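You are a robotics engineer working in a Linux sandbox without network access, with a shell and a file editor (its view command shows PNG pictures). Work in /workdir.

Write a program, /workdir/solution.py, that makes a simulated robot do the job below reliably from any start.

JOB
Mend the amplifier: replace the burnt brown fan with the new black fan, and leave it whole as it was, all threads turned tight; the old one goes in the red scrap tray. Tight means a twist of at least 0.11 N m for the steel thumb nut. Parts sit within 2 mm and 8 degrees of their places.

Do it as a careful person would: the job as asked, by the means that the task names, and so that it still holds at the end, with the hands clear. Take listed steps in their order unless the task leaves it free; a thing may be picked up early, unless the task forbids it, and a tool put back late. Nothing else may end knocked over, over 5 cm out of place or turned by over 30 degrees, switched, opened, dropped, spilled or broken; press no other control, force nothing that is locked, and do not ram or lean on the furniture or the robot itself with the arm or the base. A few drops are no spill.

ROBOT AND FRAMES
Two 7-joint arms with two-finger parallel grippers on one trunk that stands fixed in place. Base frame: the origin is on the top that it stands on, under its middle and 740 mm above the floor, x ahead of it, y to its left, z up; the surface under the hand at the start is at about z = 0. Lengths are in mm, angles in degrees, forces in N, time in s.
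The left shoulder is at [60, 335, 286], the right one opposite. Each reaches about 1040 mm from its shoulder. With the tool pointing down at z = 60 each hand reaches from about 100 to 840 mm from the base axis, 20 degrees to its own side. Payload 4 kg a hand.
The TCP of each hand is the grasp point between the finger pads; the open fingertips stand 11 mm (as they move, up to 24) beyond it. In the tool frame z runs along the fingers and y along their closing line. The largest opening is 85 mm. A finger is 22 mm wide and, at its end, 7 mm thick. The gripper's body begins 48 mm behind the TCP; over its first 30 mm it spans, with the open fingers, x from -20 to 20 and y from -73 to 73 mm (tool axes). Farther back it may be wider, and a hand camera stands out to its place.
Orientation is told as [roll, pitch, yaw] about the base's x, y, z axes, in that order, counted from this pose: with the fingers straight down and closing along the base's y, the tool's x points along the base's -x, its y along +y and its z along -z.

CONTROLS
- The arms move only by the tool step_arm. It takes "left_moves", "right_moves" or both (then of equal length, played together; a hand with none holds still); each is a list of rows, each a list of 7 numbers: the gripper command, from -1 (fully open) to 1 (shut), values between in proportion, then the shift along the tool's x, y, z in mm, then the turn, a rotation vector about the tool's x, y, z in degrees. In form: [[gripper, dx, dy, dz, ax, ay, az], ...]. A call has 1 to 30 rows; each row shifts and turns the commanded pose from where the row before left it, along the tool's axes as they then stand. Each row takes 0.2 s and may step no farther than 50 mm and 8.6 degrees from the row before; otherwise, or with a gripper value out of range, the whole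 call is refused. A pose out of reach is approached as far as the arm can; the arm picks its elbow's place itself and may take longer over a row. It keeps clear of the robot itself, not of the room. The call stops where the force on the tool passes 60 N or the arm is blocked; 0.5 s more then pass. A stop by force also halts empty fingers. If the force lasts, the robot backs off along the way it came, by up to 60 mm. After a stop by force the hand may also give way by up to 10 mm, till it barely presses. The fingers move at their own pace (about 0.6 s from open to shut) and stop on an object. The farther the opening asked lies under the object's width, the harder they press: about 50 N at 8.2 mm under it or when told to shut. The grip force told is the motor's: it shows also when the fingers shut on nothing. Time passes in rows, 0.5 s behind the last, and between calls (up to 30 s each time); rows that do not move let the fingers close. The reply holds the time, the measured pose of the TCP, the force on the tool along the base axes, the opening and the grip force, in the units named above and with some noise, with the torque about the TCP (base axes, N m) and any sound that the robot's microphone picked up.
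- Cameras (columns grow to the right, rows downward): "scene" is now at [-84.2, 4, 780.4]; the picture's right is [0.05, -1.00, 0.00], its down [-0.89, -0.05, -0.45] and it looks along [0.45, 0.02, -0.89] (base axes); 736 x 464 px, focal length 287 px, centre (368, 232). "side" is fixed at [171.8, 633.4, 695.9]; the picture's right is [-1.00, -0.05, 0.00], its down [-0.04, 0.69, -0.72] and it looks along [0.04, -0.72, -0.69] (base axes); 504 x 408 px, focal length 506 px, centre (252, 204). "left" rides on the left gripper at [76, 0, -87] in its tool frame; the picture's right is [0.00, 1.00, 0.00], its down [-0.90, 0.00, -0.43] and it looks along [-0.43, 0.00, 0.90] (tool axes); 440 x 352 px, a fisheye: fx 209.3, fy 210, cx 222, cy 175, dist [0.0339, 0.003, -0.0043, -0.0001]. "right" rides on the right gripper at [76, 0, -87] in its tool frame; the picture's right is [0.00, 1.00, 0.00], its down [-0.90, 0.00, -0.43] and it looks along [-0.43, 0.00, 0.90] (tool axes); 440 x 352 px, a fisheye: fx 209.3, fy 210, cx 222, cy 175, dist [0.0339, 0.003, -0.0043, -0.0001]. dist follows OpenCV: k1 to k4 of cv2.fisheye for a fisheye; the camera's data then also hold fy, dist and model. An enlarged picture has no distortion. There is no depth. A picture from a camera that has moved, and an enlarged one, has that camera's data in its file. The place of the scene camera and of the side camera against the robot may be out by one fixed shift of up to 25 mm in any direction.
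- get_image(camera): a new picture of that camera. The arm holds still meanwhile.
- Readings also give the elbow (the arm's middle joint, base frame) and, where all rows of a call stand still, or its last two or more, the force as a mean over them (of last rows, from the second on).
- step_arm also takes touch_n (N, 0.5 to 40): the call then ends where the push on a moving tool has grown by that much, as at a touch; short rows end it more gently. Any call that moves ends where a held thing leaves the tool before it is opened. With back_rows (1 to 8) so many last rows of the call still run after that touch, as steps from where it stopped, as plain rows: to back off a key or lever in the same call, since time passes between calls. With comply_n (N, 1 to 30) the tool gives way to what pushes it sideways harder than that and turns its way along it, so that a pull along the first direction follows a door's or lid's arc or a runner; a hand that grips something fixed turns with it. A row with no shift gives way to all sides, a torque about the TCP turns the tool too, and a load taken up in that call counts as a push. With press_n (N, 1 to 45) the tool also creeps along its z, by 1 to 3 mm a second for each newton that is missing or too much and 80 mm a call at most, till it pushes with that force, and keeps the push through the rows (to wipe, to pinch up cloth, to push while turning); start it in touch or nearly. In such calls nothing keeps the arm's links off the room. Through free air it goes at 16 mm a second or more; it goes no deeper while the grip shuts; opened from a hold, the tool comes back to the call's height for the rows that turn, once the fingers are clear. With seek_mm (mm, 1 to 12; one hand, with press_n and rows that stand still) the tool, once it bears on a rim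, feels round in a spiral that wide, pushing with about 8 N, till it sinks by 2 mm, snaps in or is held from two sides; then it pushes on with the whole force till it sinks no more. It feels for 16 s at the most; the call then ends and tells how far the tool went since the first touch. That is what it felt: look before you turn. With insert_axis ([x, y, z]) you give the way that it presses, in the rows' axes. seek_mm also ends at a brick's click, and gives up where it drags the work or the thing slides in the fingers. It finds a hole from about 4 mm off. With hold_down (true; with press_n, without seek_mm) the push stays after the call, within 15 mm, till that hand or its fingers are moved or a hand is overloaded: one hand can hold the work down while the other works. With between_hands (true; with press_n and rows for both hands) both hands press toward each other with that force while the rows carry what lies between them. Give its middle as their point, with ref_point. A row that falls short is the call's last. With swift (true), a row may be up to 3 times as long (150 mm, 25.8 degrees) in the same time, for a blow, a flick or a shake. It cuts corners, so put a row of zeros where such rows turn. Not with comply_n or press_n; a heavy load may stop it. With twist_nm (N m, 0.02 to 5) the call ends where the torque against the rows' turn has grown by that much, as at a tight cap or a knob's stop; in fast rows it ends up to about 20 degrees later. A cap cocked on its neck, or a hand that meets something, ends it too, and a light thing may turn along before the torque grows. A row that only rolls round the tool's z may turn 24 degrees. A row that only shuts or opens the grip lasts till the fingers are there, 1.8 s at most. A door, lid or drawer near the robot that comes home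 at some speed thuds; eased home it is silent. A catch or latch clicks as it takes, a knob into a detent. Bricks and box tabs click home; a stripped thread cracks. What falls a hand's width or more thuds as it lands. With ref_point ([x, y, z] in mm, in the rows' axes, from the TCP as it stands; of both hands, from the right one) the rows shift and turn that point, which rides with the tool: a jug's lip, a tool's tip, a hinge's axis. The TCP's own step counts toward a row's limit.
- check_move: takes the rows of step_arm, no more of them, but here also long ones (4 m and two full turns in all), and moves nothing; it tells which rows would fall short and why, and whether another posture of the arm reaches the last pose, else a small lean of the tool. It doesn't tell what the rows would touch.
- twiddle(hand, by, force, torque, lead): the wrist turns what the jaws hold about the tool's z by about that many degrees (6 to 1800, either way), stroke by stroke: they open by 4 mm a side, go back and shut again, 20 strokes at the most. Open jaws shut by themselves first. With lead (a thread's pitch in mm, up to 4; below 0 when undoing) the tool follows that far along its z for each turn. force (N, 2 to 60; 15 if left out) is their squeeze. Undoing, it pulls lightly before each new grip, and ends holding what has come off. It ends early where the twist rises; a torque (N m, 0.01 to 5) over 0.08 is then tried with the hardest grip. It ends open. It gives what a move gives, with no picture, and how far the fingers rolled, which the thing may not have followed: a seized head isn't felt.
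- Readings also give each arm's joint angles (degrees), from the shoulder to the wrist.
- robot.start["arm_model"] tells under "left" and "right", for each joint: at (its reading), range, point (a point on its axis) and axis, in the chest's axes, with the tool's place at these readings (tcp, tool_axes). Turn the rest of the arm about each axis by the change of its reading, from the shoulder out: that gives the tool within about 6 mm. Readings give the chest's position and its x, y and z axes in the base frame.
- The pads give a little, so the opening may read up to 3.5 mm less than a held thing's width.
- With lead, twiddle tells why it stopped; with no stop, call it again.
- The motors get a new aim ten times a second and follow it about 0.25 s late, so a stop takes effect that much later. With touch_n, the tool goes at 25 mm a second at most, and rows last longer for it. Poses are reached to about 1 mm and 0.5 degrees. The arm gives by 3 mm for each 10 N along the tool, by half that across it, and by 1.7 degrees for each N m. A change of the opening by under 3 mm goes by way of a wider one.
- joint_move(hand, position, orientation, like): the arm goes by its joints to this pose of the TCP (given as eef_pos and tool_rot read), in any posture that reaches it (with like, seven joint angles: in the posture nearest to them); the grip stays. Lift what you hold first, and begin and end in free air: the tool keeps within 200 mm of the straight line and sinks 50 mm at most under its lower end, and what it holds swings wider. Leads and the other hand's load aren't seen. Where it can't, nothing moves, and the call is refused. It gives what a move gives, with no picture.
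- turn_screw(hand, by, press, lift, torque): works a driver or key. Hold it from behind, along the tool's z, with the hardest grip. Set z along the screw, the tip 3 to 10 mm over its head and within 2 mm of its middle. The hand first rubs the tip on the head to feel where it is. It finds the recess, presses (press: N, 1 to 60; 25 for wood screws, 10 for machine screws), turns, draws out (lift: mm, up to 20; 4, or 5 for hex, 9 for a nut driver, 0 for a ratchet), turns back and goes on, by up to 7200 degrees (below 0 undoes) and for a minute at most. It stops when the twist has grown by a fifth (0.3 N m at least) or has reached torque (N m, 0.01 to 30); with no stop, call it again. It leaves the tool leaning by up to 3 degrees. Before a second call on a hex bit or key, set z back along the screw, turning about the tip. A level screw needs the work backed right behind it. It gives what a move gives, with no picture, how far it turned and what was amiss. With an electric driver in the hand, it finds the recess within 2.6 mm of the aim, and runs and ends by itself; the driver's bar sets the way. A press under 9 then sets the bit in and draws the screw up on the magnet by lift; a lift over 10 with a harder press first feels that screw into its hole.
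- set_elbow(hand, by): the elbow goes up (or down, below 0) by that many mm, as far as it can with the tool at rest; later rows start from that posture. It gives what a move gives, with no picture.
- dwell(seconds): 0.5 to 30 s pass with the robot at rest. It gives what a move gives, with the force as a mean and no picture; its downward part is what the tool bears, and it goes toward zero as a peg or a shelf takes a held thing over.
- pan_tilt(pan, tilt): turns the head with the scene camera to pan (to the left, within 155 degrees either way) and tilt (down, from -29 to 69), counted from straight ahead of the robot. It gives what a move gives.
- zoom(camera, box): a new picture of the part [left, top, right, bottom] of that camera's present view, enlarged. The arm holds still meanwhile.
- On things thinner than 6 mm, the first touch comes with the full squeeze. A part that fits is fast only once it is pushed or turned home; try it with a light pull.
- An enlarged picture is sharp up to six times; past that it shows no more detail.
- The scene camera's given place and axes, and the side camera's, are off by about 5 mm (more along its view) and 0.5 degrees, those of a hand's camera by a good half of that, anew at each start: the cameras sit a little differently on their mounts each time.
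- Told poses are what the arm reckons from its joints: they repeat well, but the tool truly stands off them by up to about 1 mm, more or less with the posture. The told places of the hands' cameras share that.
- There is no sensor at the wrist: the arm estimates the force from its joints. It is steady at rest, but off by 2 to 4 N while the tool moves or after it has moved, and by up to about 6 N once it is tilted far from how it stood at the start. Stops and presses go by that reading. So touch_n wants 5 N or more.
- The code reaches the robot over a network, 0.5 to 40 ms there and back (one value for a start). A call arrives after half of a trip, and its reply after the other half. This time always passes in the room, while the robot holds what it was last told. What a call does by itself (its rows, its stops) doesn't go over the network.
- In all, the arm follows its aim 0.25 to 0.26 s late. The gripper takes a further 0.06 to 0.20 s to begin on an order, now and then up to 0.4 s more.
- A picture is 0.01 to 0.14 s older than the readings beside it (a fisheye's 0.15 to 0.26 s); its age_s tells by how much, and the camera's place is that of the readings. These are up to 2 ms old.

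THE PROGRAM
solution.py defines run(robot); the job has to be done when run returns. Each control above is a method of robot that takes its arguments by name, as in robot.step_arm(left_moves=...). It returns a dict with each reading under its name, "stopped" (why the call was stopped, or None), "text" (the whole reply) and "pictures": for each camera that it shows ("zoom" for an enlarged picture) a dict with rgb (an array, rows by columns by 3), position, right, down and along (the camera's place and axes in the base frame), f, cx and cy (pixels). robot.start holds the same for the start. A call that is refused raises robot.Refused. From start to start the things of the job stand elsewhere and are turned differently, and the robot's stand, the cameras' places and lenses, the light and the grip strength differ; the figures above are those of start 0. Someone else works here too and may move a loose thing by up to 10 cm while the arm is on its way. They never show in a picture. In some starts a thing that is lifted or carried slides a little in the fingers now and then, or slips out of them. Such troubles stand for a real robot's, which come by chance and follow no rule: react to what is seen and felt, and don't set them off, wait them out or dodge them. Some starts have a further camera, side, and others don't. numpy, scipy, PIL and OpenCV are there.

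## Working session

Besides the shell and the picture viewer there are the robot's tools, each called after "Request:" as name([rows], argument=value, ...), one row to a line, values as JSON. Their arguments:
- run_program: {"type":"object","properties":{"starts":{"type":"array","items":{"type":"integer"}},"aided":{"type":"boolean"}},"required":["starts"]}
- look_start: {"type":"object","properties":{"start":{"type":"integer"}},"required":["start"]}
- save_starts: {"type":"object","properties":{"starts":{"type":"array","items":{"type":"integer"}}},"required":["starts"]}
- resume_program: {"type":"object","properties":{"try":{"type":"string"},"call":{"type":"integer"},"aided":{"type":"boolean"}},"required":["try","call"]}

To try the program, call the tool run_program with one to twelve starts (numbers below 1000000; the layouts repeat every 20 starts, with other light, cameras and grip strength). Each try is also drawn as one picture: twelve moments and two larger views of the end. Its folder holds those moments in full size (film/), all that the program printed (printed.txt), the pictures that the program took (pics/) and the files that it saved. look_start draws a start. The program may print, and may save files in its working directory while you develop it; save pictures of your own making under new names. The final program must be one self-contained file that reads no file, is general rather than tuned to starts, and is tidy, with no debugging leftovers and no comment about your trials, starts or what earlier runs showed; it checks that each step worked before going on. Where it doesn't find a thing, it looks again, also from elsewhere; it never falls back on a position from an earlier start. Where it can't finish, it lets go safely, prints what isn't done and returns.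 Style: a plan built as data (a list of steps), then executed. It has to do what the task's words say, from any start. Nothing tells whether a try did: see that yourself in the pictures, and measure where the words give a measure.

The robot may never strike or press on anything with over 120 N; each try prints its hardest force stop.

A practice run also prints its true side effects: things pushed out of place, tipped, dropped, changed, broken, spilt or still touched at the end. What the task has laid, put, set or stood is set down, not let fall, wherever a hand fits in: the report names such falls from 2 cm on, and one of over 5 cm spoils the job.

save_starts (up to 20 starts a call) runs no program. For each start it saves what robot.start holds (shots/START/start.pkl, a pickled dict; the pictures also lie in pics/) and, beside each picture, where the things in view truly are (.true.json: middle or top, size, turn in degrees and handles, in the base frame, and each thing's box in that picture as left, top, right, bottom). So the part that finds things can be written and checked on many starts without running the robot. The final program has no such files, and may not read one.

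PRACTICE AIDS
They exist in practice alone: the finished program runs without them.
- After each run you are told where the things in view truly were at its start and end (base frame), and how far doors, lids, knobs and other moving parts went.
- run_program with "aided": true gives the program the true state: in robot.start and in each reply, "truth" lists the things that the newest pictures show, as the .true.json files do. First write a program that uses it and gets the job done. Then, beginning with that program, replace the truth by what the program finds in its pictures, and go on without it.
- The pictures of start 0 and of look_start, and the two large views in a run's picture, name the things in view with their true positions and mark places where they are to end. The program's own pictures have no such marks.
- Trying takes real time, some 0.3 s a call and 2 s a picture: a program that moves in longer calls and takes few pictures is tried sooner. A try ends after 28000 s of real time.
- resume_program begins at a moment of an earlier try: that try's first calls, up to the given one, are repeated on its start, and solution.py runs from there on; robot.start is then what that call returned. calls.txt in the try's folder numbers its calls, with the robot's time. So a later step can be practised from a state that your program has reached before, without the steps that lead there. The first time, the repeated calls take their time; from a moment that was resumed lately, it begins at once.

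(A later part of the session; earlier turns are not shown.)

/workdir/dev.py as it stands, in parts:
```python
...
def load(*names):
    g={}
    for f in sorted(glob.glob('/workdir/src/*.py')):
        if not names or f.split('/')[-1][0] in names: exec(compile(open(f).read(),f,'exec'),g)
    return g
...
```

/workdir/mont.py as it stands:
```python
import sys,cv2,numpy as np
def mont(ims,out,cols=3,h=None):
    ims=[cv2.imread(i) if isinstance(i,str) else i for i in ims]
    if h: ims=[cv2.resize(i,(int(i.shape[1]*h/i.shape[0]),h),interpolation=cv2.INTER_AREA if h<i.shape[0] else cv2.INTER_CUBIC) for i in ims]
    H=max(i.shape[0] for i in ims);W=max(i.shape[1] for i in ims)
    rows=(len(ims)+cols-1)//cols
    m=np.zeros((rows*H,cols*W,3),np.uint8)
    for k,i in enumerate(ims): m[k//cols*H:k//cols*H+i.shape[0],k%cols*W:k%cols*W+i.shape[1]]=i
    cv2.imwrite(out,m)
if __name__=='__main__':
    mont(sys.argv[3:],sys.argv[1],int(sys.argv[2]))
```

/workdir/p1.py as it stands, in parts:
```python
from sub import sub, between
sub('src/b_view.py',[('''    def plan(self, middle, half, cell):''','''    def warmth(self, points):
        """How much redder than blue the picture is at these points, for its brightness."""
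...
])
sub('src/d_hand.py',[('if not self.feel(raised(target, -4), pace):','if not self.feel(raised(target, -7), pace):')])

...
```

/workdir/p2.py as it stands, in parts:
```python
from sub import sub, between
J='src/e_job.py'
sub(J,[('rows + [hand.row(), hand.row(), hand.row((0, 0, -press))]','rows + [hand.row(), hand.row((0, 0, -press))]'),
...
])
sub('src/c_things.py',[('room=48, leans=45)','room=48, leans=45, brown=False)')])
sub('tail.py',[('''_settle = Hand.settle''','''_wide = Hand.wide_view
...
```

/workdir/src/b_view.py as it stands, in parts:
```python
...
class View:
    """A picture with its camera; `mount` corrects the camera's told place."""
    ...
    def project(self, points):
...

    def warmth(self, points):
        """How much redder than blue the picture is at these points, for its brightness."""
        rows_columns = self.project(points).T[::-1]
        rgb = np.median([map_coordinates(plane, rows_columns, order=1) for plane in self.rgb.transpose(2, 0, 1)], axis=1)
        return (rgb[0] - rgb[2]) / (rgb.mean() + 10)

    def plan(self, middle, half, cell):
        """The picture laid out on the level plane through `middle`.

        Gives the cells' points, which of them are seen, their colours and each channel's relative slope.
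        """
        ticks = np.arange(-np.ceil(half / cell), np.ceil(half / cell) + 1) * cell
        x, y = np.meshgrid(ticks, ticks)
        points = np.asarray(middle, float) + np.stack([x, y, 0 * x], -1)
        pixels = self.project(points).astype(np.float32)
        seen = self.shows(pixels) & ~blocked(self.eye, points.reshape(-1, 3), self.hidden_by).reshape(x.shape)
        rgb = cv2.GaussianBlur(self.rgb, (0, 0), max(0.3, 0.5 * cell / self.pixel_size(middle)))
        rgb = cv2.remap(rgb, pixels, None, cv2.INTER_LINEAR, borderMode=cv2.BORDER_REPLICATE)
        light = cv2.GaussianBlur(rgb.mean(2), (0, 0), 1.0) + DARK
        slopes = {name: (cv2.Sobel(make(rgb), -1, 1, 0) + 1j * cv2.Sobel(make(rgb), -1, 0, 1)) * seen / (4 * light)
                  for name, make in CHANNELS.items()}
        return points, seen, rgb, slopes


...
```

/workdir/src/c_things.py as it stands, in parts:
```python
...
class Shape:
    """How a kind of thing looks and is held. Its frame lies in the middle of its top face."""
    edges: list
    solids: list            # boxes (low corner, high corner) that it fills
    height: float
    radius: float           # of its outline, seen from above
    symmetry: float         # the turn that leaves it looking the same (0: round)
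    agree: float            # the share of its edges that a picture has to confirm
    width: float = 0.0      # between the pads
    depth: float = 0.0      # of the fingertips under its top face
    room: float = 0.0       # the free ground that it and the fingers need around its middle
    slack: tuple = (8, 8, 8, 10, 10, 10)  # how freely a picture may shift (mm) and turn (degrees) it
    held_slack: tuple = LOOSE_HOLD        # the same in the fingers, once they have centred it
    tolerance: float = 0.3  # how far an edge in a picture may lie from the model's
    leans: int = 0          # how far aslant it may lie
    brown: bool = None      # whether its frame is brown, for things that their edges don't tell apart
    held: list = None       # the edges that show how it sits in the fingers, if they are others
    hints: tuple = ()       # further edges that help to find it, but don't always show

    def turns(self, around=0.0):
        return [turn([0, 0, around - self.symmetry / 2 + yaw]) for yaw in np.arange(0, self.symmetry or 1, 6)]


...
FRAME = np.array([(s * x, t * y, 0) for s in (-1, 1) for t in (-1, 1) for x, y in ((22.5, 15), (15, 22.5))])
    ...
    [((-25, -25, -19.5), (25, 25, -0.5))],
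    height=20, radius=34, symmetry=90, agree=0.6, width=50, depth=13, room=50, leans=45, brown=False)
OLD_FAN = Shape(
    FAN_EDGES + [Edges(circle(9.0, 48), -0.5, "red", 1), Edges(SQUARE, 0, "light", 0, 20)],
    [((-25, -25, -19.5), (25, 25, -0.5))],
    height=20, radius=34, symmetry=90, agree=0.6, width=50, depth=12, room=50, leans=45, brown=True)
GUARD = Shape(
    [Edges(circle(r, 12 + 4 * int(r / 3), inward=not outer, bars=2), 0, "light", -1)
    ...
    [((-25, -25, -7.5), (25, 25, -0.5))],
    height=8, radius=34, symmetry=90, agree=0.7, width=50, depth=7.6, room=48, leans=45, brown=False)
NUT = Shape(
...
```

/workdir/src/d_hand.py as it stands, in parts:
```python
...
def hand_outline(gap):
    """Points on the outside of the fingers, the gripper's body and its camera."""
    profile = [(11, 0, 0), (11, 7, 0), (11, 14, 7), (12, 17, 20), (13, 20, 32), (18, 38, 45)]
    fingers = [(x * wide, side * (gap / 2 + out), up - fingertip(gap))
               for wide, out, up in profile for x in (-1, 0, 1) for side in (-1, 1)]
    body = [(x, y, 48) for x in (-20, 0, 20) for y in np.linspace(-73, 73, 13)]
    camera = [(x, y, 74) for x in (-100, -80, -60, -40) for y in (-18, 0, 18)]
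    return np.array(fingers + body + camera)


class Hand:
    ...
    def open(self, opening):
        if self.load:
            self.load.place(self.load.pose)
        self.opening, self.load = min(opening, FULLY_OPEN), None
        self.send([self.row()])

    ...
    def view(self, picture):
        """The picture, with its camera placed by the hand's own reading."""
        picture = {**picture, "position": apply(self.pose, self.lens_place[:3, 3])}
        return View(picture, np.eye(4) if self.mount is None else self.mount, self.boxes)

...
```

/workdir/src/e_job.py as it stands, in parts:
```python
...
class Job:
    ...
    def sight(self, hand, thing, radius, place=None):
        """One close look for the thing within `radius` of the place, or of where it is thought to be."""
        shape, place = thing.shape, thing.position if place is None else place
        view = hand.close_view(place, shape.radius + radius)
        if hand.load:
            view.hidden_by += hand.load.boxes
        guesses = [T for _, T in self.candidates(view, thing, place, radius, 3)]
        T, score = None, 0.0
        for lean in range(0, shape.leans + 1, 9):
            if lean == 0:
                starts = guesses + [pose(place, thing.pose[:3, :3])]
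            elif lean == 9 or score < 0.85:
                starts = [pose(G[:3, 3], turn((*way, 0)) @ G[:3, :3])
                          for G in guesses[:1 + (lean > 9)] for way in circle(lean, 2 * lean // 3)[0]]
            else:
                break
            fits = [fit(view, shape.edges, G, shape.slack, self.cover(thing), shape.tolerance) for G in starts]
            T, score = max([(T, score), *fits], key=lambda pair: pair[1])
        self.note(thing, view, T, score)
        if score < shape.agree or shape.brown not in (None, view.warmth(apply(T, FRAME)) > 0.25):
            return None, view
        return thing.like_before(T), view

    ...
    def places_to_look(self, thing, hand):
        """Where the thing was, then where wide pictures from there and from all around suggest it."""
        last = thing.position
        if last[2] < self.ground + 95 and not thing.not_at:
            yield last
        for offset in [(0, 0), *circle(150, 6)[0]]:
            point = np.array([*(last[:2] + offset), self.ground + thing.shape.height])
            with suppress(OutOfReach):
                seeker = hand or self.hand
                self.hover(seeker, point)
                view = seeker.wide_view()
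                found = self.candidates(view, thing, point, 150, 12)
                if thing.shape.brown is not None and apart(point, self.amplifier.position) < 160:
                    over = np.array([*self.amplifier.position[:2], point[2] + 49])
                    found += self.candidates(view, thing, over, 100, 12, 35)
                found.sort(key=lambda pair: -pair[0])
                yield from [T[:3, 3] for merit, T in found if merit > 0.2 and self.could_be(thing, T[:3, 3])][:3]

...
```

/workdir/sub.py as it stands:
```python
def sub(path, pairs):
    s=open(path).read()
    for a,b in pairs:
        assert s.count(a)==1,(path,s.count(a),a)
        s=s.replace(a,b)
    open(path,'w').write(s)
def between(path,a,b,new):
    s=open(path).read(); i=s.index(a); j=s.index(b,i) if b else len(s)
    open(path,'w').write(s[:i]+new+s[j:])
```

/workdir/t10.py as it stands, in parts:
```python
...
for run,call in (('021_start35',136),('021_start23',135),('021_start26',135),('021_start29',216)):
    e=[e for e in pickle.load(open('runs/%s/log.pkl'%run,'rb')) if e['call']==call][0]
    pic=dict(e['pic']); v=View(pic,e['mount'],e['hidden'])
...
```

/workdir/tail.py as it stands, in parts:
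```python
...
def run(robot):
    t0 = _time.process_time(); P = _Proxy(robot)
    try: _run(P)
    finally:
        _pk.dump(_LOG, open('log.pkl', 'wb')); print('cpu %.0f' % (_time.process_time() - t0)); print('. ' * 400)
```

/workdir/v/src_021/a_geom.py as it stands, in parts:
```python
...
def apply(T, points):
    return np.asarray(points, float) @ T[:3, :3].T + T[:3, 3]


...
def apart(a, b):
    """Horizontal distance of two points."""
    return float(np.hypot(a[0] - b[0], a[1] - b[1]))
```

Request:
run_program(starts=[30,22,25,23], aided=true)

```text
start 30: the program ran to its end; ended at 1010 s after 673 calls; force stops 0; side effects: none; picture: runs/025_start30/film.png
truly, at the start (base frame, mm): new black fan middle [390.0, 209.0, 20.0], turned 136.0 degrees; grey fan guard middle [329.0, -80.0, 69.0], turned -90.0 degrees; steel thumb nut middle [309.0, -60.0, 82.0], turned -90.0 degrees; steel thumb nut middle [349.0, -100.0, 82.0], turned -90.0 degrees; burnt brown fan middle [329.0, -80.0, 55.0], turned -90.0 degrees; red scrap tray top [319.0, -294.0, 14.0], turned -90.0 degrees; beige work board middle [374.0, -48.0, 6.0], turned -93.0 degrees; red trackball ball middle [566.0, 279.0, 24.0], turned -16.0 degrees; amplifier heat sink middle [329.0, -80.0, 43.0], turned -90.0 degrees; small white dish middle [566.0, 279.0, 10.0], turned -16.0 degrees; red scrap tray middle [319.0, -294.0, 21.0], turned -90.0 degrees; teal t-shirt middle [329.0, 418.0, 44.0], its own corners (two of the hem, then the upper outer ends) [[235.0, 410.0, 3.0], [339.0, 436.0, 2.0], [248.0, 292.0, 12.0], [260.0, 477.0, 1.0]], the middle of its top edge [438.0, 386.0, 4.0], 12% lying open
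truly, at the end (base frame, mm): new black fan middle [391.0, 209.0, 20.0], turned 136.0 degrees; grey fan guard middle [424.0, -11.0, 11.0], turned 4.0 degrees; steel thumb nut middle [207.0, -82.0, 9.0], turned 82.0 degrees; steel thumb nut middle [329.0, 39.0, 16.0], turned 83.0 degrees; burnt brown fan middle [318.0, -83.0, 70.0], turned 132.0 degrees; red scrap tray top [320.0, -294.0, 14.0], turned -90.0 degrees; beige work board middle [374.0, -48.0, 6.0], turned -93.0 degrees; amplifier heat sink middle [326.0, -81.0, 43.0], turned -86.0 degrees; red scrap tray middle [320.0, -294.0, 21.0], turned -90.0 degrees; teal t-shirt middle [329.0, 418.0, 44.0], its own corners (two of the hem, then the upper outer ends) [[235.0, 410.0, 3.0], [339.0, 436.0, 2.0], [248.0, 292.0, 12.0], [260.0, 477.0, 1.0]], the middle of its top edge [438.0, 386.0, 4.0], 12% lying open; red trackball ball middle [566.0, 279.0, 24.0], turned -16.0 degrees; small white dish middle [566.0, 279.0, 10.0], turned -16.0 degrees
81 -10.63  13.01] yaw -86.0 tilt 1.9 ERR [105.52  72.2  -66.98] yaw -38.0 (true tilt 90)
  #625 930s old fan score 0.25 at [360.05 -58.31  69.92] yaw -137.2 tilt 19.6 ERR [45.34 25.36 -9.5 ] yaw 0.8 (true tilt 90)
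  #628 935s old fan score 0.35 at [351.08 -37.41  99.19] yaw -84.0 tilt 28.3 ERR [31.8  41.03 20.38] yaw -36.0 (true tilt 90)
  #634 947s old fan score 0.77 at [424.42 -11.15  13.04] yaw -85.9 tilt 1.7 ERR [106.26  71.59 -66.96] yaw -37.9 (true tilt 90)
  #637 952s old fan score 0.33 at [337.17 -47.06  62.14] yaw -86.2 tilt 14.3 ERR [ 18.96  38.4  -17.55] yaw -38.2 (true tilt 90)
  #640 956s old fan score 0.34 at [333.77 -42.48  74.37] yaw -85.8 tilt 3.8 ERR [16.43 40.62 -5.61] yaw -37.8 (true tilt 90)
  #646 968s old fan score 0.27 at [307.81 -46.89 102.96] yaw -84.5 tilt 21.0 ERR [-7.4  33.88 23.63] yaw -36.5 (true tilt 90)
  #649 972s old fan score 0.24 at [310.46 -46.54  97.05] yaw -82.1 tilt 16.7 ERR [-6.68 33.71 17.47] yaw -34.1 (true tilt 90)
  #652 977s old fan score 0.29 at [312.44 -43.89  56.24] yaw -86.4 tilt 29.4 ERR [ -0.68  38.62 -22.48] yaw -38.4 (true tilt 90)
  #658 989s old fan score 0.26 at [ 318.93 -111.37   45.52] yaw -156.5 tilt 19.9 ERR [ -2.41 -29.05 -33.88] yaw -18.5 (true tilt 90)
  #664 997s old fan score 0.26 at [ 341.71 -121.2    29.12] yaw -87.6 tilt 34.2 ERR [ 18.32 -39.82 -49.15] yaw -39.6 (true tilt 90)
  #670 1005s old fan score 0.35 at [429.53 -12.17  38.04] yaw -84.7 tilt 35.8 ERR [105.69  70.96 -40.08] yaw -36.7 (true tilt 90)
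Trying fit_on old fan : the old fan wasn't found
  #672 1010s set_elbow: right hand out of reach, approached as far as the arm can: row 1
FAILED fit_on old fan [-8. -2. 70.] yaw 132.0 tilt 90;
cpu 407
. . . . . . . . . . . . . . . . . . . . . . . . . . . . . . . . . . . . . . . . . . . . . . . . . . . . . . . . . . . . . . . . . . . . . . . . . . . . . . . . . . . . . . . . . . . . . . . . . . . . . . . . . . . . . . . . . . . . . . . . . . . . . . . . . . . . . . . . . . . . . . . . . . . . . . . . . . . . . . . . . . . . . . . . . . . . . . . . . . . . . . . . . . . . . . . . . . . . . . . . . . . . . . . . . . . . . . . . . . . . . . . . . . . . . . . . . . . . . . . . . . . . . . . . . . . . . . . . . . . . . . . . . . . . . . . . . . . . . . . . . . . . . . . . . . . . . . . . . . . . . . . . . . . . . . . . . . . . . . . . . . . . . . . . . . . . . . . . . . . . . . . . . . . . . . . . . . . . . . . . . . . . . . . . . . . . . . . . . . . . . . . . . . . . . . . . . . . . . . . .

start 22: the program ran to its end; ended at 1154 s after 753 calls; force stops 0; side effects: none; picture: runs/025_start22/film.png
truly, at the start (base frame, mm): new black fan middle [426.0, 116.0, 17.0], turned -167.0 degrees; grey fan guard middle [329.0, -80.0, 69.0], turned -90.0 degrees; steel thumb nut middle [309.0, -60.0, 82.0], turned -90.0 degrees; steel thumb nut middle [349.0, -100.0, 82.0], turned -90.0 degrees; burnt brown fan middle [329.0, -80.0, 55.0], turned -90.0 degrees; red scrap tray top [319.0, -295.0, 14.0], turned -90.0 degrees; beige work board middle [355.0, -39.0, 6.0], turned -94.0 degrees; red trackball ball middle [612.0, 272.0, 24.0], turned 14.0 degrees; amplifier heat sink middle [329.0, -80.0, 43.0], turned -90.0 degrees; red scrap tray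 middle [319.0, -294.0, 21.0], turned -90.0 degrees; small white dish middle [612.0, 272.0, 10.0], turned 14.0 degrees
truly, at the end (base frame, mm): new black fan middle [426.0, 116.0, 17.0], turned -167.0 degrees; grey fan guard middle [183.0, -145.0, 4.0], turned -177.0 degrees; steel thumb nut middle [203.0, -70.0, 9.0], turned 79.0 degrees; steel thumb nut middle [329.0, 40.0, 16.0], turned 83.0 degrees; burnt brown fan middle [333.0, -95.0, 70.0], turned -38.0 degrees; red scrap tray top [319.0, -294.0, 14.0], turned -90.0 degrees; amplifier heat sink middle [329.0, -82.0, 43.0], turned -87.0 degrees; beige work board middle [355.0, -39.0, 6.0], turned -94.0 degrees; red scrap tray middle [319.0, -294.0, 21.0], turned -90.0 degrees; folded teal t-shirt middle [330.0, -553.0, 29.0], turned -179.0 degrees; folded teal t-shirt middle [334.0, -559.0, 9.0], turned 179.0 degrees; grey t-shirt middle [614.0, -549.0, 54.0], its own corners (two of the hem, then the upper outer ends) [[697.0, -587.0, 2.0], [672.0, -570.0, 2.0], [703.0, -500.0, 26.0], [692.0, -507.0, 1.0]], the middle of its top edge [584.0, -539.0, 88.0], 10% lying open
4.84] yaw 2.0 tilt 3.4 ERR [  6.39  42.75 -35.15] yaw 40.0 (true tilt 90)
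  #708 1076s old fan score 0.19 at [337.59 -50.93  97.43] yaw 28.5 tilt 44.5 ERR [ 3.78 37.1  20.3 ] yaw -23.5 (true tilt 90)
  #711 1081s old fan score 0.18 at [334.58 -37.98 109.49] yaw 80.8 tilt 43.1 ERR [-2.74 51.73 32.18] yaw 28.8 (true tilt 90)
  #717 1089s old fan score 0.73 at [ 183.61 -146.18    7.49] yaw 2.5 tilt 0.6 ERR [-149.49  -51.17  -72.51] yaw 40.5 (true tilt 90)
  #723 1100s old fan score 0.73 at [ 183.39 -146.12    7.96] yaw 2.4 tilt 0.4 ERR [-149.56  -51.17  -72.04] yaw 40.4 (true tilt 90)
  #726 1106s old fan score 0.20 at [ 302.69 -124.01   97.81] yaw 61.1 tilt 46.3 ERR [-25.34 -23.77  20.9 ] yaw 9.1 (true tilt 90)
  #729 1110s old fan score 0.31 at [ 327.89 -128.66   99.09] yaw 2.7 tilt 5.1 ERR [ -4.55 -32.96  19.13] yaw 40.7 (true tilt 90)
  #735 1122s old fan score 0.27 at [ 342.96 -116.39   42.67] yaw 2.8 tilt 2.5 ERR [  9.77 -21.79 -37.32] yaw 40.8 (true tilt 90)
  #738 1127s old fan score 0.21 at [ 338.43 -167.01   92.79] yaw 4.0 tilt 36.6 ERR [  6.19 -66.09  14.77] yaw 42.0 (true tilt 90)
  #741 1132s old fan score 0.33 at [ 330.62 -136.77   87.65] yaw 1.2 tilt 14.4 ERR [ -0.04 -40.88   7.97] yaw 39.2 (true tilt 90)
  #747 1144s old fan score 0.30 at [ 342.27 -116.29   64.68] yaw 2.5 tilt 7.5 ERR [ 10.15 -22.24 -15.23] yaw 40.5 (true tilt 90)
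  #750 1149s old fan score 0.32 at [ 343.17 -124.47   41.65] yaw 3.4 tilt 42.1 ERR [ 10.02 -22.76 -35.76] yaw 41.4 (true tilt 90)
Trying fit_on old fan : the old fan wasn't found
  #752 1154s set_elbow: left hand out of reach, approached as far as the arm can: row 1
FAILED fit_on old fan [  4. -12.  70.] yaw -38.0 tilt 90;
cpu 471
. . . . . . . . . . . . . . . . . . . . . . . . . . . . . . . . . . . . . . . . . . . . . . . . . . . . . . . . . . . . . . . . . . . . . . . . . . . . . . . . . . . . . . . . . . . . . . . . . . . . . . . . . . . . . . . . . . . . . . . . . . . . . . . . . . . . . . . . . . . . . . . . . . . . . . . . . . . . . . . . . . . . . . . . . . . . . . . . . . . . . . . . . . . . . . . . . . . . . . . . . . . . . . . . . . . . . . . . . . . . . . . . . . . . . . . . . . . . . . . . . . . . . . . . . . . . . . . . . . . . . . . . . . . . . . . . . . . . . . . . . . . . . . . . . . . . . . . . . . . . . . . . . . . . . . . . . . . . . . . . . . . . . . . . . . . . . . . . . . . . . . . . . . . . . . . . . . . . . . . . . . . . . . . . . . . . . . . . . . . . . . . . . . . . . . . . . . . . . . . .

start 25: the program ran to its end; ended at 804 s after 587 calls; force stops 0; side effects: none; picture: runs/025_start25/film.png
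truly, at the start (base frame, mm): new black fan middle [345.0, 211.0, 17.0], turned -134.0 degrees; grey fan guard middle [329.0, 70.0, 69.0], turned -90.0 degrees; steel thumb nut middle [309.0, 90.0, 82.0], turned -90.0 degrees; steel thumb nut middle [349.0, 50.0, 82.0], turned -90.0 degrees; burnt brown fan middle [329.0, 70.0, 55.0], turned -90.0 degrees; red scrap tray top [319.0, -145.0, 14.0], turned -90.0 degrees; red scrap tray middle [319.0, -144.0, 21.0], turned -90.0 degrees; amplifier heat sink middle [329.0, 70.0, 43.0], turned -90.0 degrees; beige work board middle [343.0, 98.0, 6.0], turned -88.0 degrees; folded teal t-shirt middle [330.0, -403.0, 29.0], turned -179.0 degrees; grey t-shirt middle [614.0, -398.0, 54.0], its own corners (two of the hem, then the upper outer ends) [[697.0, -437.0, 2.0], [673.0, -419.0, 2.0], [703.0, -350.0, 26.0], [692.0, -357.0, 1.0]], the middle of its top edge [584.0, -388.0, 88.0], 10% lying open; folded teal t-shirt middle [334.0, -409.0, 9.0], turned 179.0 degrees; red trackball ball middle [546.0, 428.0, 24.0], turned -30.0 degrees; small white dish middle [546.0, 428.0, 10.0], turned -30.0 degrees
truly, at the end (base frame, mm): new black fan middle [345.0, 212.0, 17.0], turned -134.0 degrees; grey fan guard middle [179.0, 97.0, 4.0], turned 57.0 degrees; steel thumb nut middle [275.0, 177.0, 16.0], turned 88.0 degrees; steel thumb nut middle [295.0, -43.0, 16.0], turned 86.0 degrees; burnt brown fan middle [182.0, 6.0, 10.0], turned -2.0 degrees; red scrap tray top [319.0, -144.0, 14.0], turned -90.0 degrees; amplifier heat sink middle [329.0, 71.0, 43.0], turned -89.0 degrees; beige work board middle [343.0, 99.0, 6.0], turned -88.0 degrees; red scrap tray middle [319.0, -143.0, 21.0], turned -90.0 degrees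; teal t-shirt middle [328.0, 568.0, 44.0], its own corners (two of the hem, then the upper outer ends) [[235.0, 560.0, 3.0], [339.0, 586.0, 2.0], [248.0, 442.0, 12.0], [260.0, 627.0, 1.0]], the middle of its top edge [438.0, 536.0, 4.0], 12% lying open; red trackball ball middle [546.0, 428.0, 24.0], turned -30.0 degrees; small white dish middle [546.0, 428.0, 10.0], turned -30.0 degrees; folded teal t-shirt middle [330.0, -403.0, 29.0], turned -179.0 degrees; folded teal t-shirt middle [334.0, -409.0, 9.0], turned 179.0 degrees
 in the fingers
  #528 734s set_elbow: right hand out of reach, approached as far as the arm can: row 1
  #531 735s old fan score 0.78 at [181.63   5.95  19.77] yaw -2.7 tilt 0.3
  #536 742s old fan score 0.78 at [181.73   6.57  19.68] yaw -2.6 tilt 0.2
  #544 754s amplifier score 1.00 at [329.43  71.68  45.01] yaw 0.6 tilt 0.4 ERR [0.45 0.68 0.01] yaw -0.4 (true tilt 0)
  #545 754s old fan HELD score 0.61 at [330.18  22.56 120.73] yaw -3.0 tilt 0.4 inhand [-0.95 -0.24 -9.17] [-0.19 -0.29] ERR [ 1.21  0.5  -0.27] yaw -0.0 (true tilt 180)
  #546 754s old fan HELD score 0.59 at [330.16  22.57 120.74] yaw -3.0 tilt 0.4 inhand [-0.96 -0.26 -9.16] [-0.19 -0.33] ERR [ 1.19  0.51 -0.26] yaw -0.0 (true tilt 180)
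Trying fit_on old fan : the old fan had shifted in the fingers
  #557 770s set_elbow: right hand out of reach, approached as far as the arm can: row 1
  #560 771s old fan score 0.78 at [182.46   7.42  20.44] yaw -3.1 tilt 0.3
  #565 778s old fan score 0.78 at [182.07   7.24  19.6 ] yaw -3.2 tilt 0.2
  #573 790s amplifier score 1.00 at [329.26  71.62  45.32] yaw 0.7 tilt 0.4 ERR [0.27 0.61 0.32] yaw -0.3 (true tilt 0)
  #574 790s old fan HELD score 0.65 at [330.26  21.5  114.38] yaw -2.7 tilt 1.2 inhand [  0.91  -0.25 -15.42] [-0.14  1.17] ERR [ 0.28  0.7  -0.61] yaw 0.3 (true tilt 178)
  #575 790s old fan HELD score 0.65 at [330.24  21.51 114.38] yaw -2.7 tilt 1.2 inhand [  0.91  -0.27 -15.42] [-0.11  1.2 ] ERR [ 0.26  0.71 -0.62] yaw 0.3 (true tilt 178)
Trying fit_on old fan : the old fan had shifted in the fingers
  #586 804s set_elbow: right hand out of reach, approached as far as the arm can: row 1
FAILED fit_on old fan [-147.  -66.   10.] yaw -2.0 tilt 180;
cpu 150
. . . . . . . . . . . . . . . . . . . . . . . . . . . . . . . . . . . . . . . . . . . . . . . . . . . . . . . . . . . . . . . . . . . . . . . . . . . . . . . . . . . . . . . . . . . . . . . . . . . . . . . . . . . . . . . . . . . . . . . . . . . . . . . . . . . . . . . . . . . . . . . . . . . . . . . . . . . . . . . . . . . . . . . . . . . . . . . . . . . . . . . . . . . . . . . . . . . . . . . . . . . . . . . . . . . . . . . . . . . . . . . . . . . . . . . . . . . . . . . . . . . . . . . . . . . . . . . . . . . . . . . . . . . . . . . . . . . . . . . . . . . . . . . . . . . . . . . . . . . . . . . . . . . . . . . . . . . . . . . . . . . . . . . . . . . . . . . . . . . . . . . . . . . . . . . . . . . . . . . . . . . . . . . . . . . . . . . . . . . . . . . . . . . . . . . . . . . . . . . .

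start 23: the program ran to its end; ended at 668 s after 502 calls; force stops 0; side effects: none; picture: runs/025_start23/film.png
truly, at the start (base frame, mm): new black fan middle [380.0, 213.0, 17.0], turned 39.0 degrees; grey fan guard middle [329.0, 20.0, 69.0], turned -90.0 degrees; steel thumb nut middle [309.0, 40.0, 82.0], turned -90.0 degrees; steel thumb nut middle [349.0, 0.0, 82.0], turned -90.0 degrees; burnt brown fan middle [329.0, 20.0, 55.0], turned -90.0 degrees; red scrap tray top [319.0, -195.0, 13.0], turned -90.0 degrees; red scrap tray middle [319.0, -194.0, 20.0], turned -90.0 degrees; red trackball ball middle [611.0, 332.0, 24.0], turned -3.0 degrees; amplifier heat sink middle [329.0, 20.0, 43.0], turned -90.0 degrees; small white dish middle [611.0, 332.0, 10.0], turned -3.0 degrees; beige work board middle [381.0, 46.0, 6.0], turned -88.0 degrees; teal t-shirt middle [328.0, 518.0, 44.0], its own corners (two of the hem, then the upper outer ends) [[235.0, 510.0, 3.0], [339.0, 536.0, 2.0], [248.0, 392.0, 12.0], [260.0, 577.0, 1.0]], the middle of its top edge [438.0, 486.0, 4.0], 12% lying open
truly, at the end (base frame, mm): 
] yaw 1.4 tilt 0.4
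  #431 592s old fan score 0.95 at [329.76  18.97  64.55] yaw -178.5 tilt 0.2
RECOVERED old fan
  #434 593s amplifier score 1.00 at [329.73  18.43  45.45] yaw 1.4 tilt 0.5
  #438 597s amplifier score 1.00 at [330.41  18.7   45.8 ] yaw 1.5 tilt 0.3
  #442 603s amplifier score 0.97 at [329.88  18.38  45.09] yaw 1.5 tilt 0.0
  #449 614s set_elbow: right hand out of reach, approached as far as the arm can: row 1
DROP old fan pace 1 at [19. 20.] -> 
  #458 626s old fan score 0.89 at [348.42  36.77  64.27] yaw -90.0 tilt 0.4
  #462 631s old fan score 0.96 at [348.1   36.76  64.55] yaw -90.0 tilt 0.2
Trying fit_on old fan : the fingers met something on their way down to the old fan
  #465 634s set_elbow: right hand out of reach, approached as far as the arm can: row 1
  #469 637s old fan score 0.90 at [348.06  36.9   64.45] yaw -89.7 tilt 0.4
  #473 641s old fan score 0.97 at [348.    37.05  64.76] yaw -89.8 tilt 0.2
Trying fit_on old fan : the fingers met something on their way down to the old fan
  #478 646s set_elbow: right hand out of reach, approached as far as the arm can: row 1
  #482 649s old fan score 0.91 at [348.26  36.92  64.35] yaw -89.6 tilt 0.3
Trying fit_on old fan : the right hand met something on its way down
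  #487 655s set_elbow: right hand out of reach, approached as far as the arm can: row 1
  #491 658s old fan score 0.91 at [347.51  36.86  64.23] yaw -89.4 tilt 0.3
  #495 661s old fan score 0.97 at [347.36  37.15  64.52] yaw -89.3 tilt 0.2
Trying fit_on old fan : the fingers met something on their way down to the old fan
  #500 666s set_elbow: right hand out of reach, approached as far as the arm can: row 1
FAILED fit_on old fan 
cpu 77
. . . . . . . . . . . . . . . . . . . . . . . . . . . . . . . . . . . . . . . . . . . . . . . . . . . . . . . . . . . . . . . . . . . . . . . . . . . . . . . . . . . . . . . . . . . . . . . . . . . . . . . . . . . . . . . . . . . . . . . . . . . . . . . . . . . . . . . . . . . . . . . . . . . . . . . . . . . . . . . . . . . . . . . . . . . . . . . . . . . . . . . . . . . . . . . . . . . . . . . . . . . . . . . . . . . . . . . . . . . . . . . . . . . . . . . . . . . . . . . . . . . . . . . . . . . . . . . . . . . . . . . . . . . . . . . . . . . . . . . . . . . . . . . . . . . . . . . . . . . . . . . . . . . . . . . . . . . . . . . . . . . . . . . . . . . . . . . . . . . . . . . . . . . . . . . . . . . . . . . . . . . . . . . . . . . . . . . . . . . . . . . . . . . . . . . . . . . . . . . .
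```

```bash
cd /workdir; for d in runs/025_*; do echo "## $d"; grep -e DROP -e Trying -e FAILED -e RECOV -e Error -e cpu $d/printed.txt | cut -c1-170; done
```

```text
## runs/025_start22
DROP guard pace 1 at [0. 1.] -> [-0. -1. 69.] yaw -134.0 tilt 0;
RECOVERED guard
DROP guard pace 1 at [-44. -42.] -> [-78. -86.  11.] yaw 57.0 tilt 180;
RECOVERED guard
DROP guard pace 1 at [50. 30.] -> [74. 49. 11.] yaw -178.0 tilt 0;
RECOVERED guard
DROP guard pace 1 at [ 50. -64.] -> [ 43. -63.  26.] yaw -157.0 tilt 40;
Trying fit_on guard : the guard had shifted in the fingers
RECOVERED guard
DROP old fan pace 1 at [-7.  4.] -> [  4. -12.  70.] yaw -38.0 tilt 90;
Trying fit_on old fan : the old fan wasn't found
Trying fit_on old fan : the old fan wasn't found
Trying fit_on old fan : the old fan wasn't found
Trying fit_on old fan : the old fan wasn't found
FAILED fit_on old fan [  4. -12.  70.] yaw -38.0 tilt 90;
cpu 471
## runs/025_start23
DROP guard pace 1 at [-16.  -6.] -> [-18. -15.  69.] yaw 158.0 tilt 0;
RECOVERED guard
DROP guard pace 1 at [ 19. -14.] -> [16. -6. 79.] yaw -166.0 tilt 23;
RECOVERED guard
DROP guard pace 1 at [14.  5.] -> [16. 13. 69.] yaw -137.0 tilt 0;
RECOVERED guard
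DROP guard pace 30 at [-53.  42.] -> [-136.   45.    4.] yaw 1.0 tilt 180;
RECOVERED guard
DROP old fan pace 1 at [11. 14.] -> 
RECOVERED old fan
DROP old fan pace 1 at [19. 20.] -> 
Trying fit_on old fan : the fingers met something on their way down to the old fan
Trying fit_on old fan : the fingers met something on their way down to the old fan
Trying fit_on old fan : the right hand met something on its way down
Trying fit_on old fan : the fingers met something on their way down to the old fan
FAILED fit_on old fan 
cpu 77
## runs/025_start25
DROP guard pace 12 at [ 5. -3.] -> [ 8. -7. 78.] yaw 96.0 tilt 22;
Trying fit_on guard : the guard slipped out of the fingers
RECOVERED guard
DROP guard pace 1 at [-28.   1.] -> [-84.  19.  11.] yaw -93.0 tilt 0;
RECOVERED guard
DROP guard pace 30 at [37. 19.] -> [113.  43.  11.] yaw -133.0 tilt 180;
RECOVERED guard
DROP guard pace 1 at [47. 19.] -> [79. -5. 11.] yaw 7.0 tilt 0;
RECOVERED guard
DROP old fan pace 30 at [-10.   1.] -> [  41. -100.   17.] yaw 21.0 tilt 180;
Trying fit_on old fan : the old fan had shifted in the fingers
Trying fit_on old fan : the old fan had shifted in the fingers
Trying fit_on old fan : the old fan had shifted in the fingers
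Trying fit_on old fan : the old fan had shifted in the fingers
FAILED fit_on old fan [-147.  -66.   10.] yaw -2.0 tilt 180;
cpu 150
## runs/025_start30
DROP guard pace 1 at [-19.  15.] -> [-15.   6.  78.] yaw -65.0 tilt 23;
RECOVERED guard
DROP guard pace 1 at [ 33. -44.] -> [ 95. -54.  11.] yaw -105.0 tilt 180;
RECOVERED guard
DROP guard pace 1 at [-39.  -1.] -> [-82.  16.   8.] yaw -97.0 tilt 9;
RECOVERED guard
DROP guard pace 30 at [-54. -41.] -> [-63. -74.  11.] yaw -54.0 tilt 0;
RECOVERED guard
DROP old fan pace 1 at [ 15. -16.] -> [-8. -2. 70.] yaw 132.0 tilt 90;
Trying fit_on old fan : the old fan wasn't found
Trying fit_on old fan : the old fan wasn't found
Trying fit_on old fan : the old fan wasn't found
Trying fit_on old fan : the old fan wasn't found
FAILED fit_on old fan [-8. -2. 70.] yaw 132.0 tilt 90;
cpu 407
```

```bash
cd /workdir && cat > t12.py <<'EOF'
from dev import *
ims=[]
def add(run,pred,n):
    L=pickle.load(open('runs/%s/log.pkl'%run,'rb')); k=0
    for e in L:
        if e['truth'] is not None and e['held'] is None and pred(e):
            im=np.asarray(e['pic']['rgb'])[:,:,::-1].copy(); im=cv2.resize((255*(im/255)**0.75).astype(np.uint8),(400,400))
            cv2.putText(im,'%s #%d tilt %s s%.2f'%(run[4:],e['call'],e['truth']['tilt'],e['score']),(5,18),0,0.55,(0,0,255),1); ims.append(im); k+=1
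            if k>=n: break
add('025_start30',lambda e:e['name']=='guard' and e['truth']['tilt']>170 and e['score']>.7,2)
add('025_start30',lambda e:e['name']=='guard' and e['truth']['tilt']<5 and e['score']>.7 and e['truth']['centre'][2]<20,2)
add('025_start25',lambda e:e['name']=='old fan' and e['truth']['tilt']>170 and e['score']>.7,2)
add('025_start30',lambda e:e['name']=='old fan' and e['truth']['tilt']==90 and np.linalg.norm(e['T'][:2,3]-e['truth']['centre'][:2])<40,2)
cv2.imwrite('v/a.png',np.vstack([np.hstack(ims[:4]),np.hstack(ims[4:8])]))
EOF
python3 t12.py
```

```text
(no output)
```

View /workdir/v/a.png

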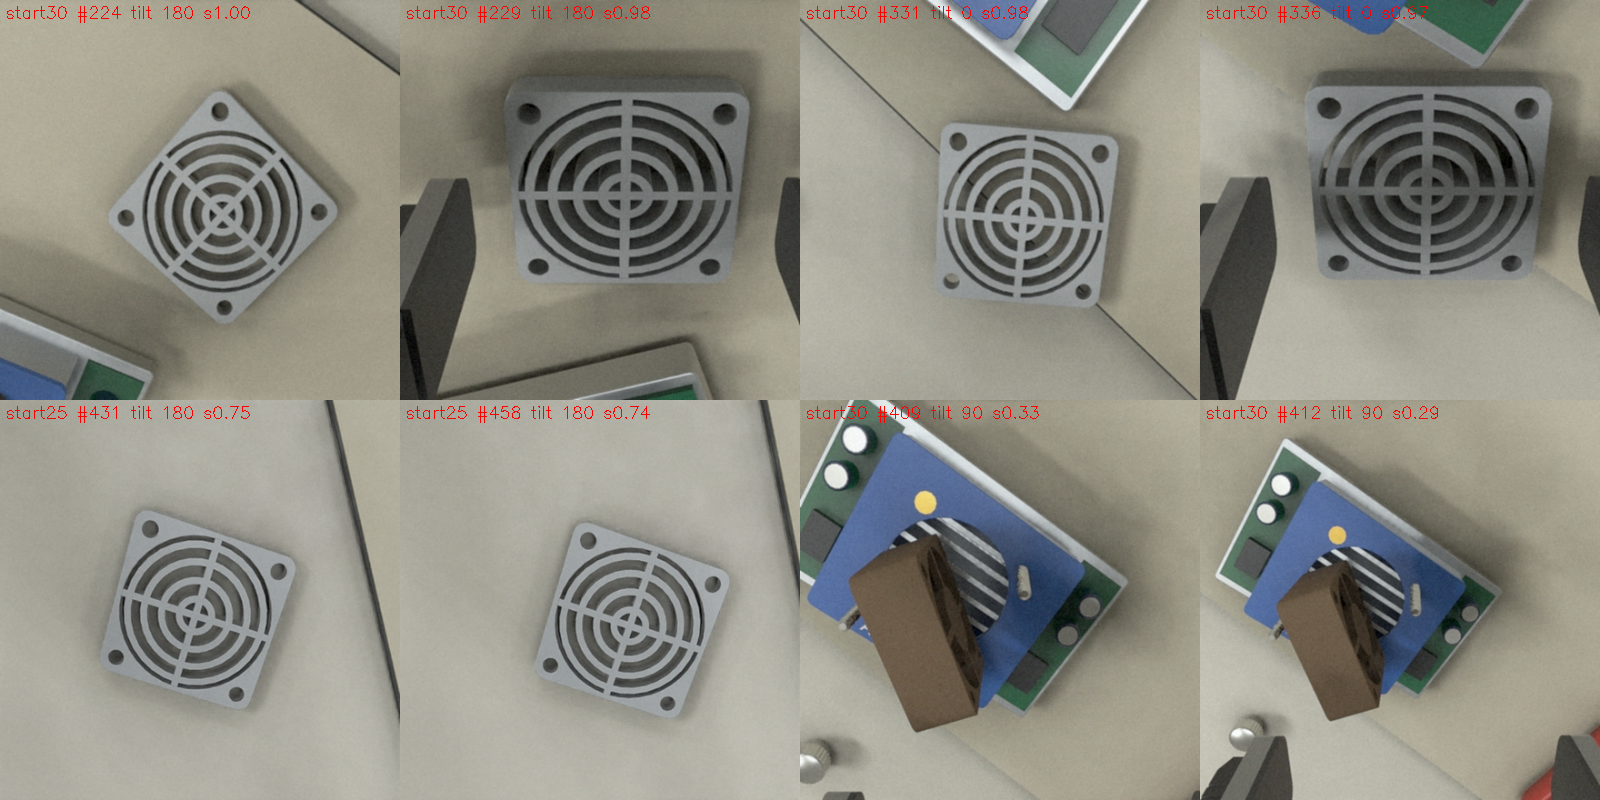

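```bash
cd /workdir && cat > t11.py <<'EOF'
from dev import *
g=load('a','b','c'); globals().update(g)
out={'old fan':[],'new fan':[],'guard':[]}
for f in sorted(glob.glob('runs/0[12]*/log.pkl')):
    try: L=pickle.load(open(f,'rb'))
    except Exception: continue
    for e in L:
        if not isinstance(e,dict) or e.get('name') not in out or e.get('held') is not None or e.get('T') is None or e['score']<0.85: continue
        v=View(e['pic'],e['mount']); px=v.project(apply(e['T'],FRAME))
        c=np.median([map_coordinates(v.rgb[...,k],px.T[::-1],order=1) for k in range(3)],axis=1)
        out[e['name']].append([c.mean(),(c[0]-c[2])/(c.sum()/3+10),c.mean()/np.percentile(v.channels['light'],80)])
for k,v in out.items():
    v=np.array(v); print(k,len(v)); print(np.percentile(v,[0,2,50,98,100],axis=0))
EOF
python3 t11.py
```

```text
old fan 61
[[ 44.26   0.36   0.29]
 [ 45.77   0.38   0.34]
 [ 66.24   0.47   0.56]
 [ 90.55   0.56   0.72]
 [106.6    0.58   0.78]]
new fan 82
[[28.46 -0.09  0.21]
 [31.2  -0.08  0.22]
 [43.06  0.05  0.3 ]
 [65.82  0.14  0.37]
 [71.43  0.15  0.41]]
guard 362
[[ 70.72  -0.11   0.51]
 [ 82.74  -0.08   0.6 ]
 [115.42   0.03   0.79]
 [176.41   0.15   0.95]
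 [207.27   0.18   0.97]]
```

```bash
cd /workdir && cat > p3.py <<'EOF'
from sub import sub, between
between('src/b_view.py','''    def warmth(self, points):''','''    def plan(self''','''    def tint(self, points):
        """How warm the picture's colour is at these points, and how light against its bright parts."""
        rows_columns = self.project(points).T[::-1]
        rgb = np.median([map_coordinates(plane, rows_columns, order=1) for plane in self.rgb.transpose(2, 0, 1)], axis=1)
        return (rgb[0] - rgb[2]) / (rgb.mean() + 10), rgb.mean() / np.percentile(self.channels["light"], 80)

''')
sub('src/c_things.py',[
('''    brown: bool = None      # whether its frame is brown, for things that their edges don't tell apart
''','''    tinted: object = None   # tells it by its frame's warmth and lightness from things with like edges
'''),
('depth=13, room=50, leans=45, brown=False)','depth=13, room=50, leans=45,\n    tinted=lambda warmth, light: warmth < 0.25 and light < 0.55)'),
('depth=12, room=50, leans=45, brown=True)','depth=12, room=50, leans=45,\n    tinted=lambda warmth, light: warmth > 0.25)'),
('room=48, leans=45, brown=False)','room=48, leans=45)'),
])
sub('src/e_job.py',[
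('''shape.brown not in (None, view.warmth(apply(T, FRAME)) > 0.25):''','''shape.tinted and not shape.tinted(*view.tint(apply(T, FRAME))):'''),
('if thing.shape.brown is not None and apart(point','if thing.shape.leans > 9 and apart(point'),
])
sub('src/d_hand.py',[('for x in (-1, 0, 1) for side in (-1, 1)]','for x in np.linspace(-1, 1, 7) for side in (-1, 1)]'),
('profile = [(11, 0, 0), (11, 7, 0), (11, 14, 7),','profile = [(11, 0, 0), (11, 3.5, 0), (11, 7, 0), (11, 10.5, 3.5), (11, 14, 7),')])
EOF
python3 p3.py && ./build.sh
```

```text
1477 solution.py
```

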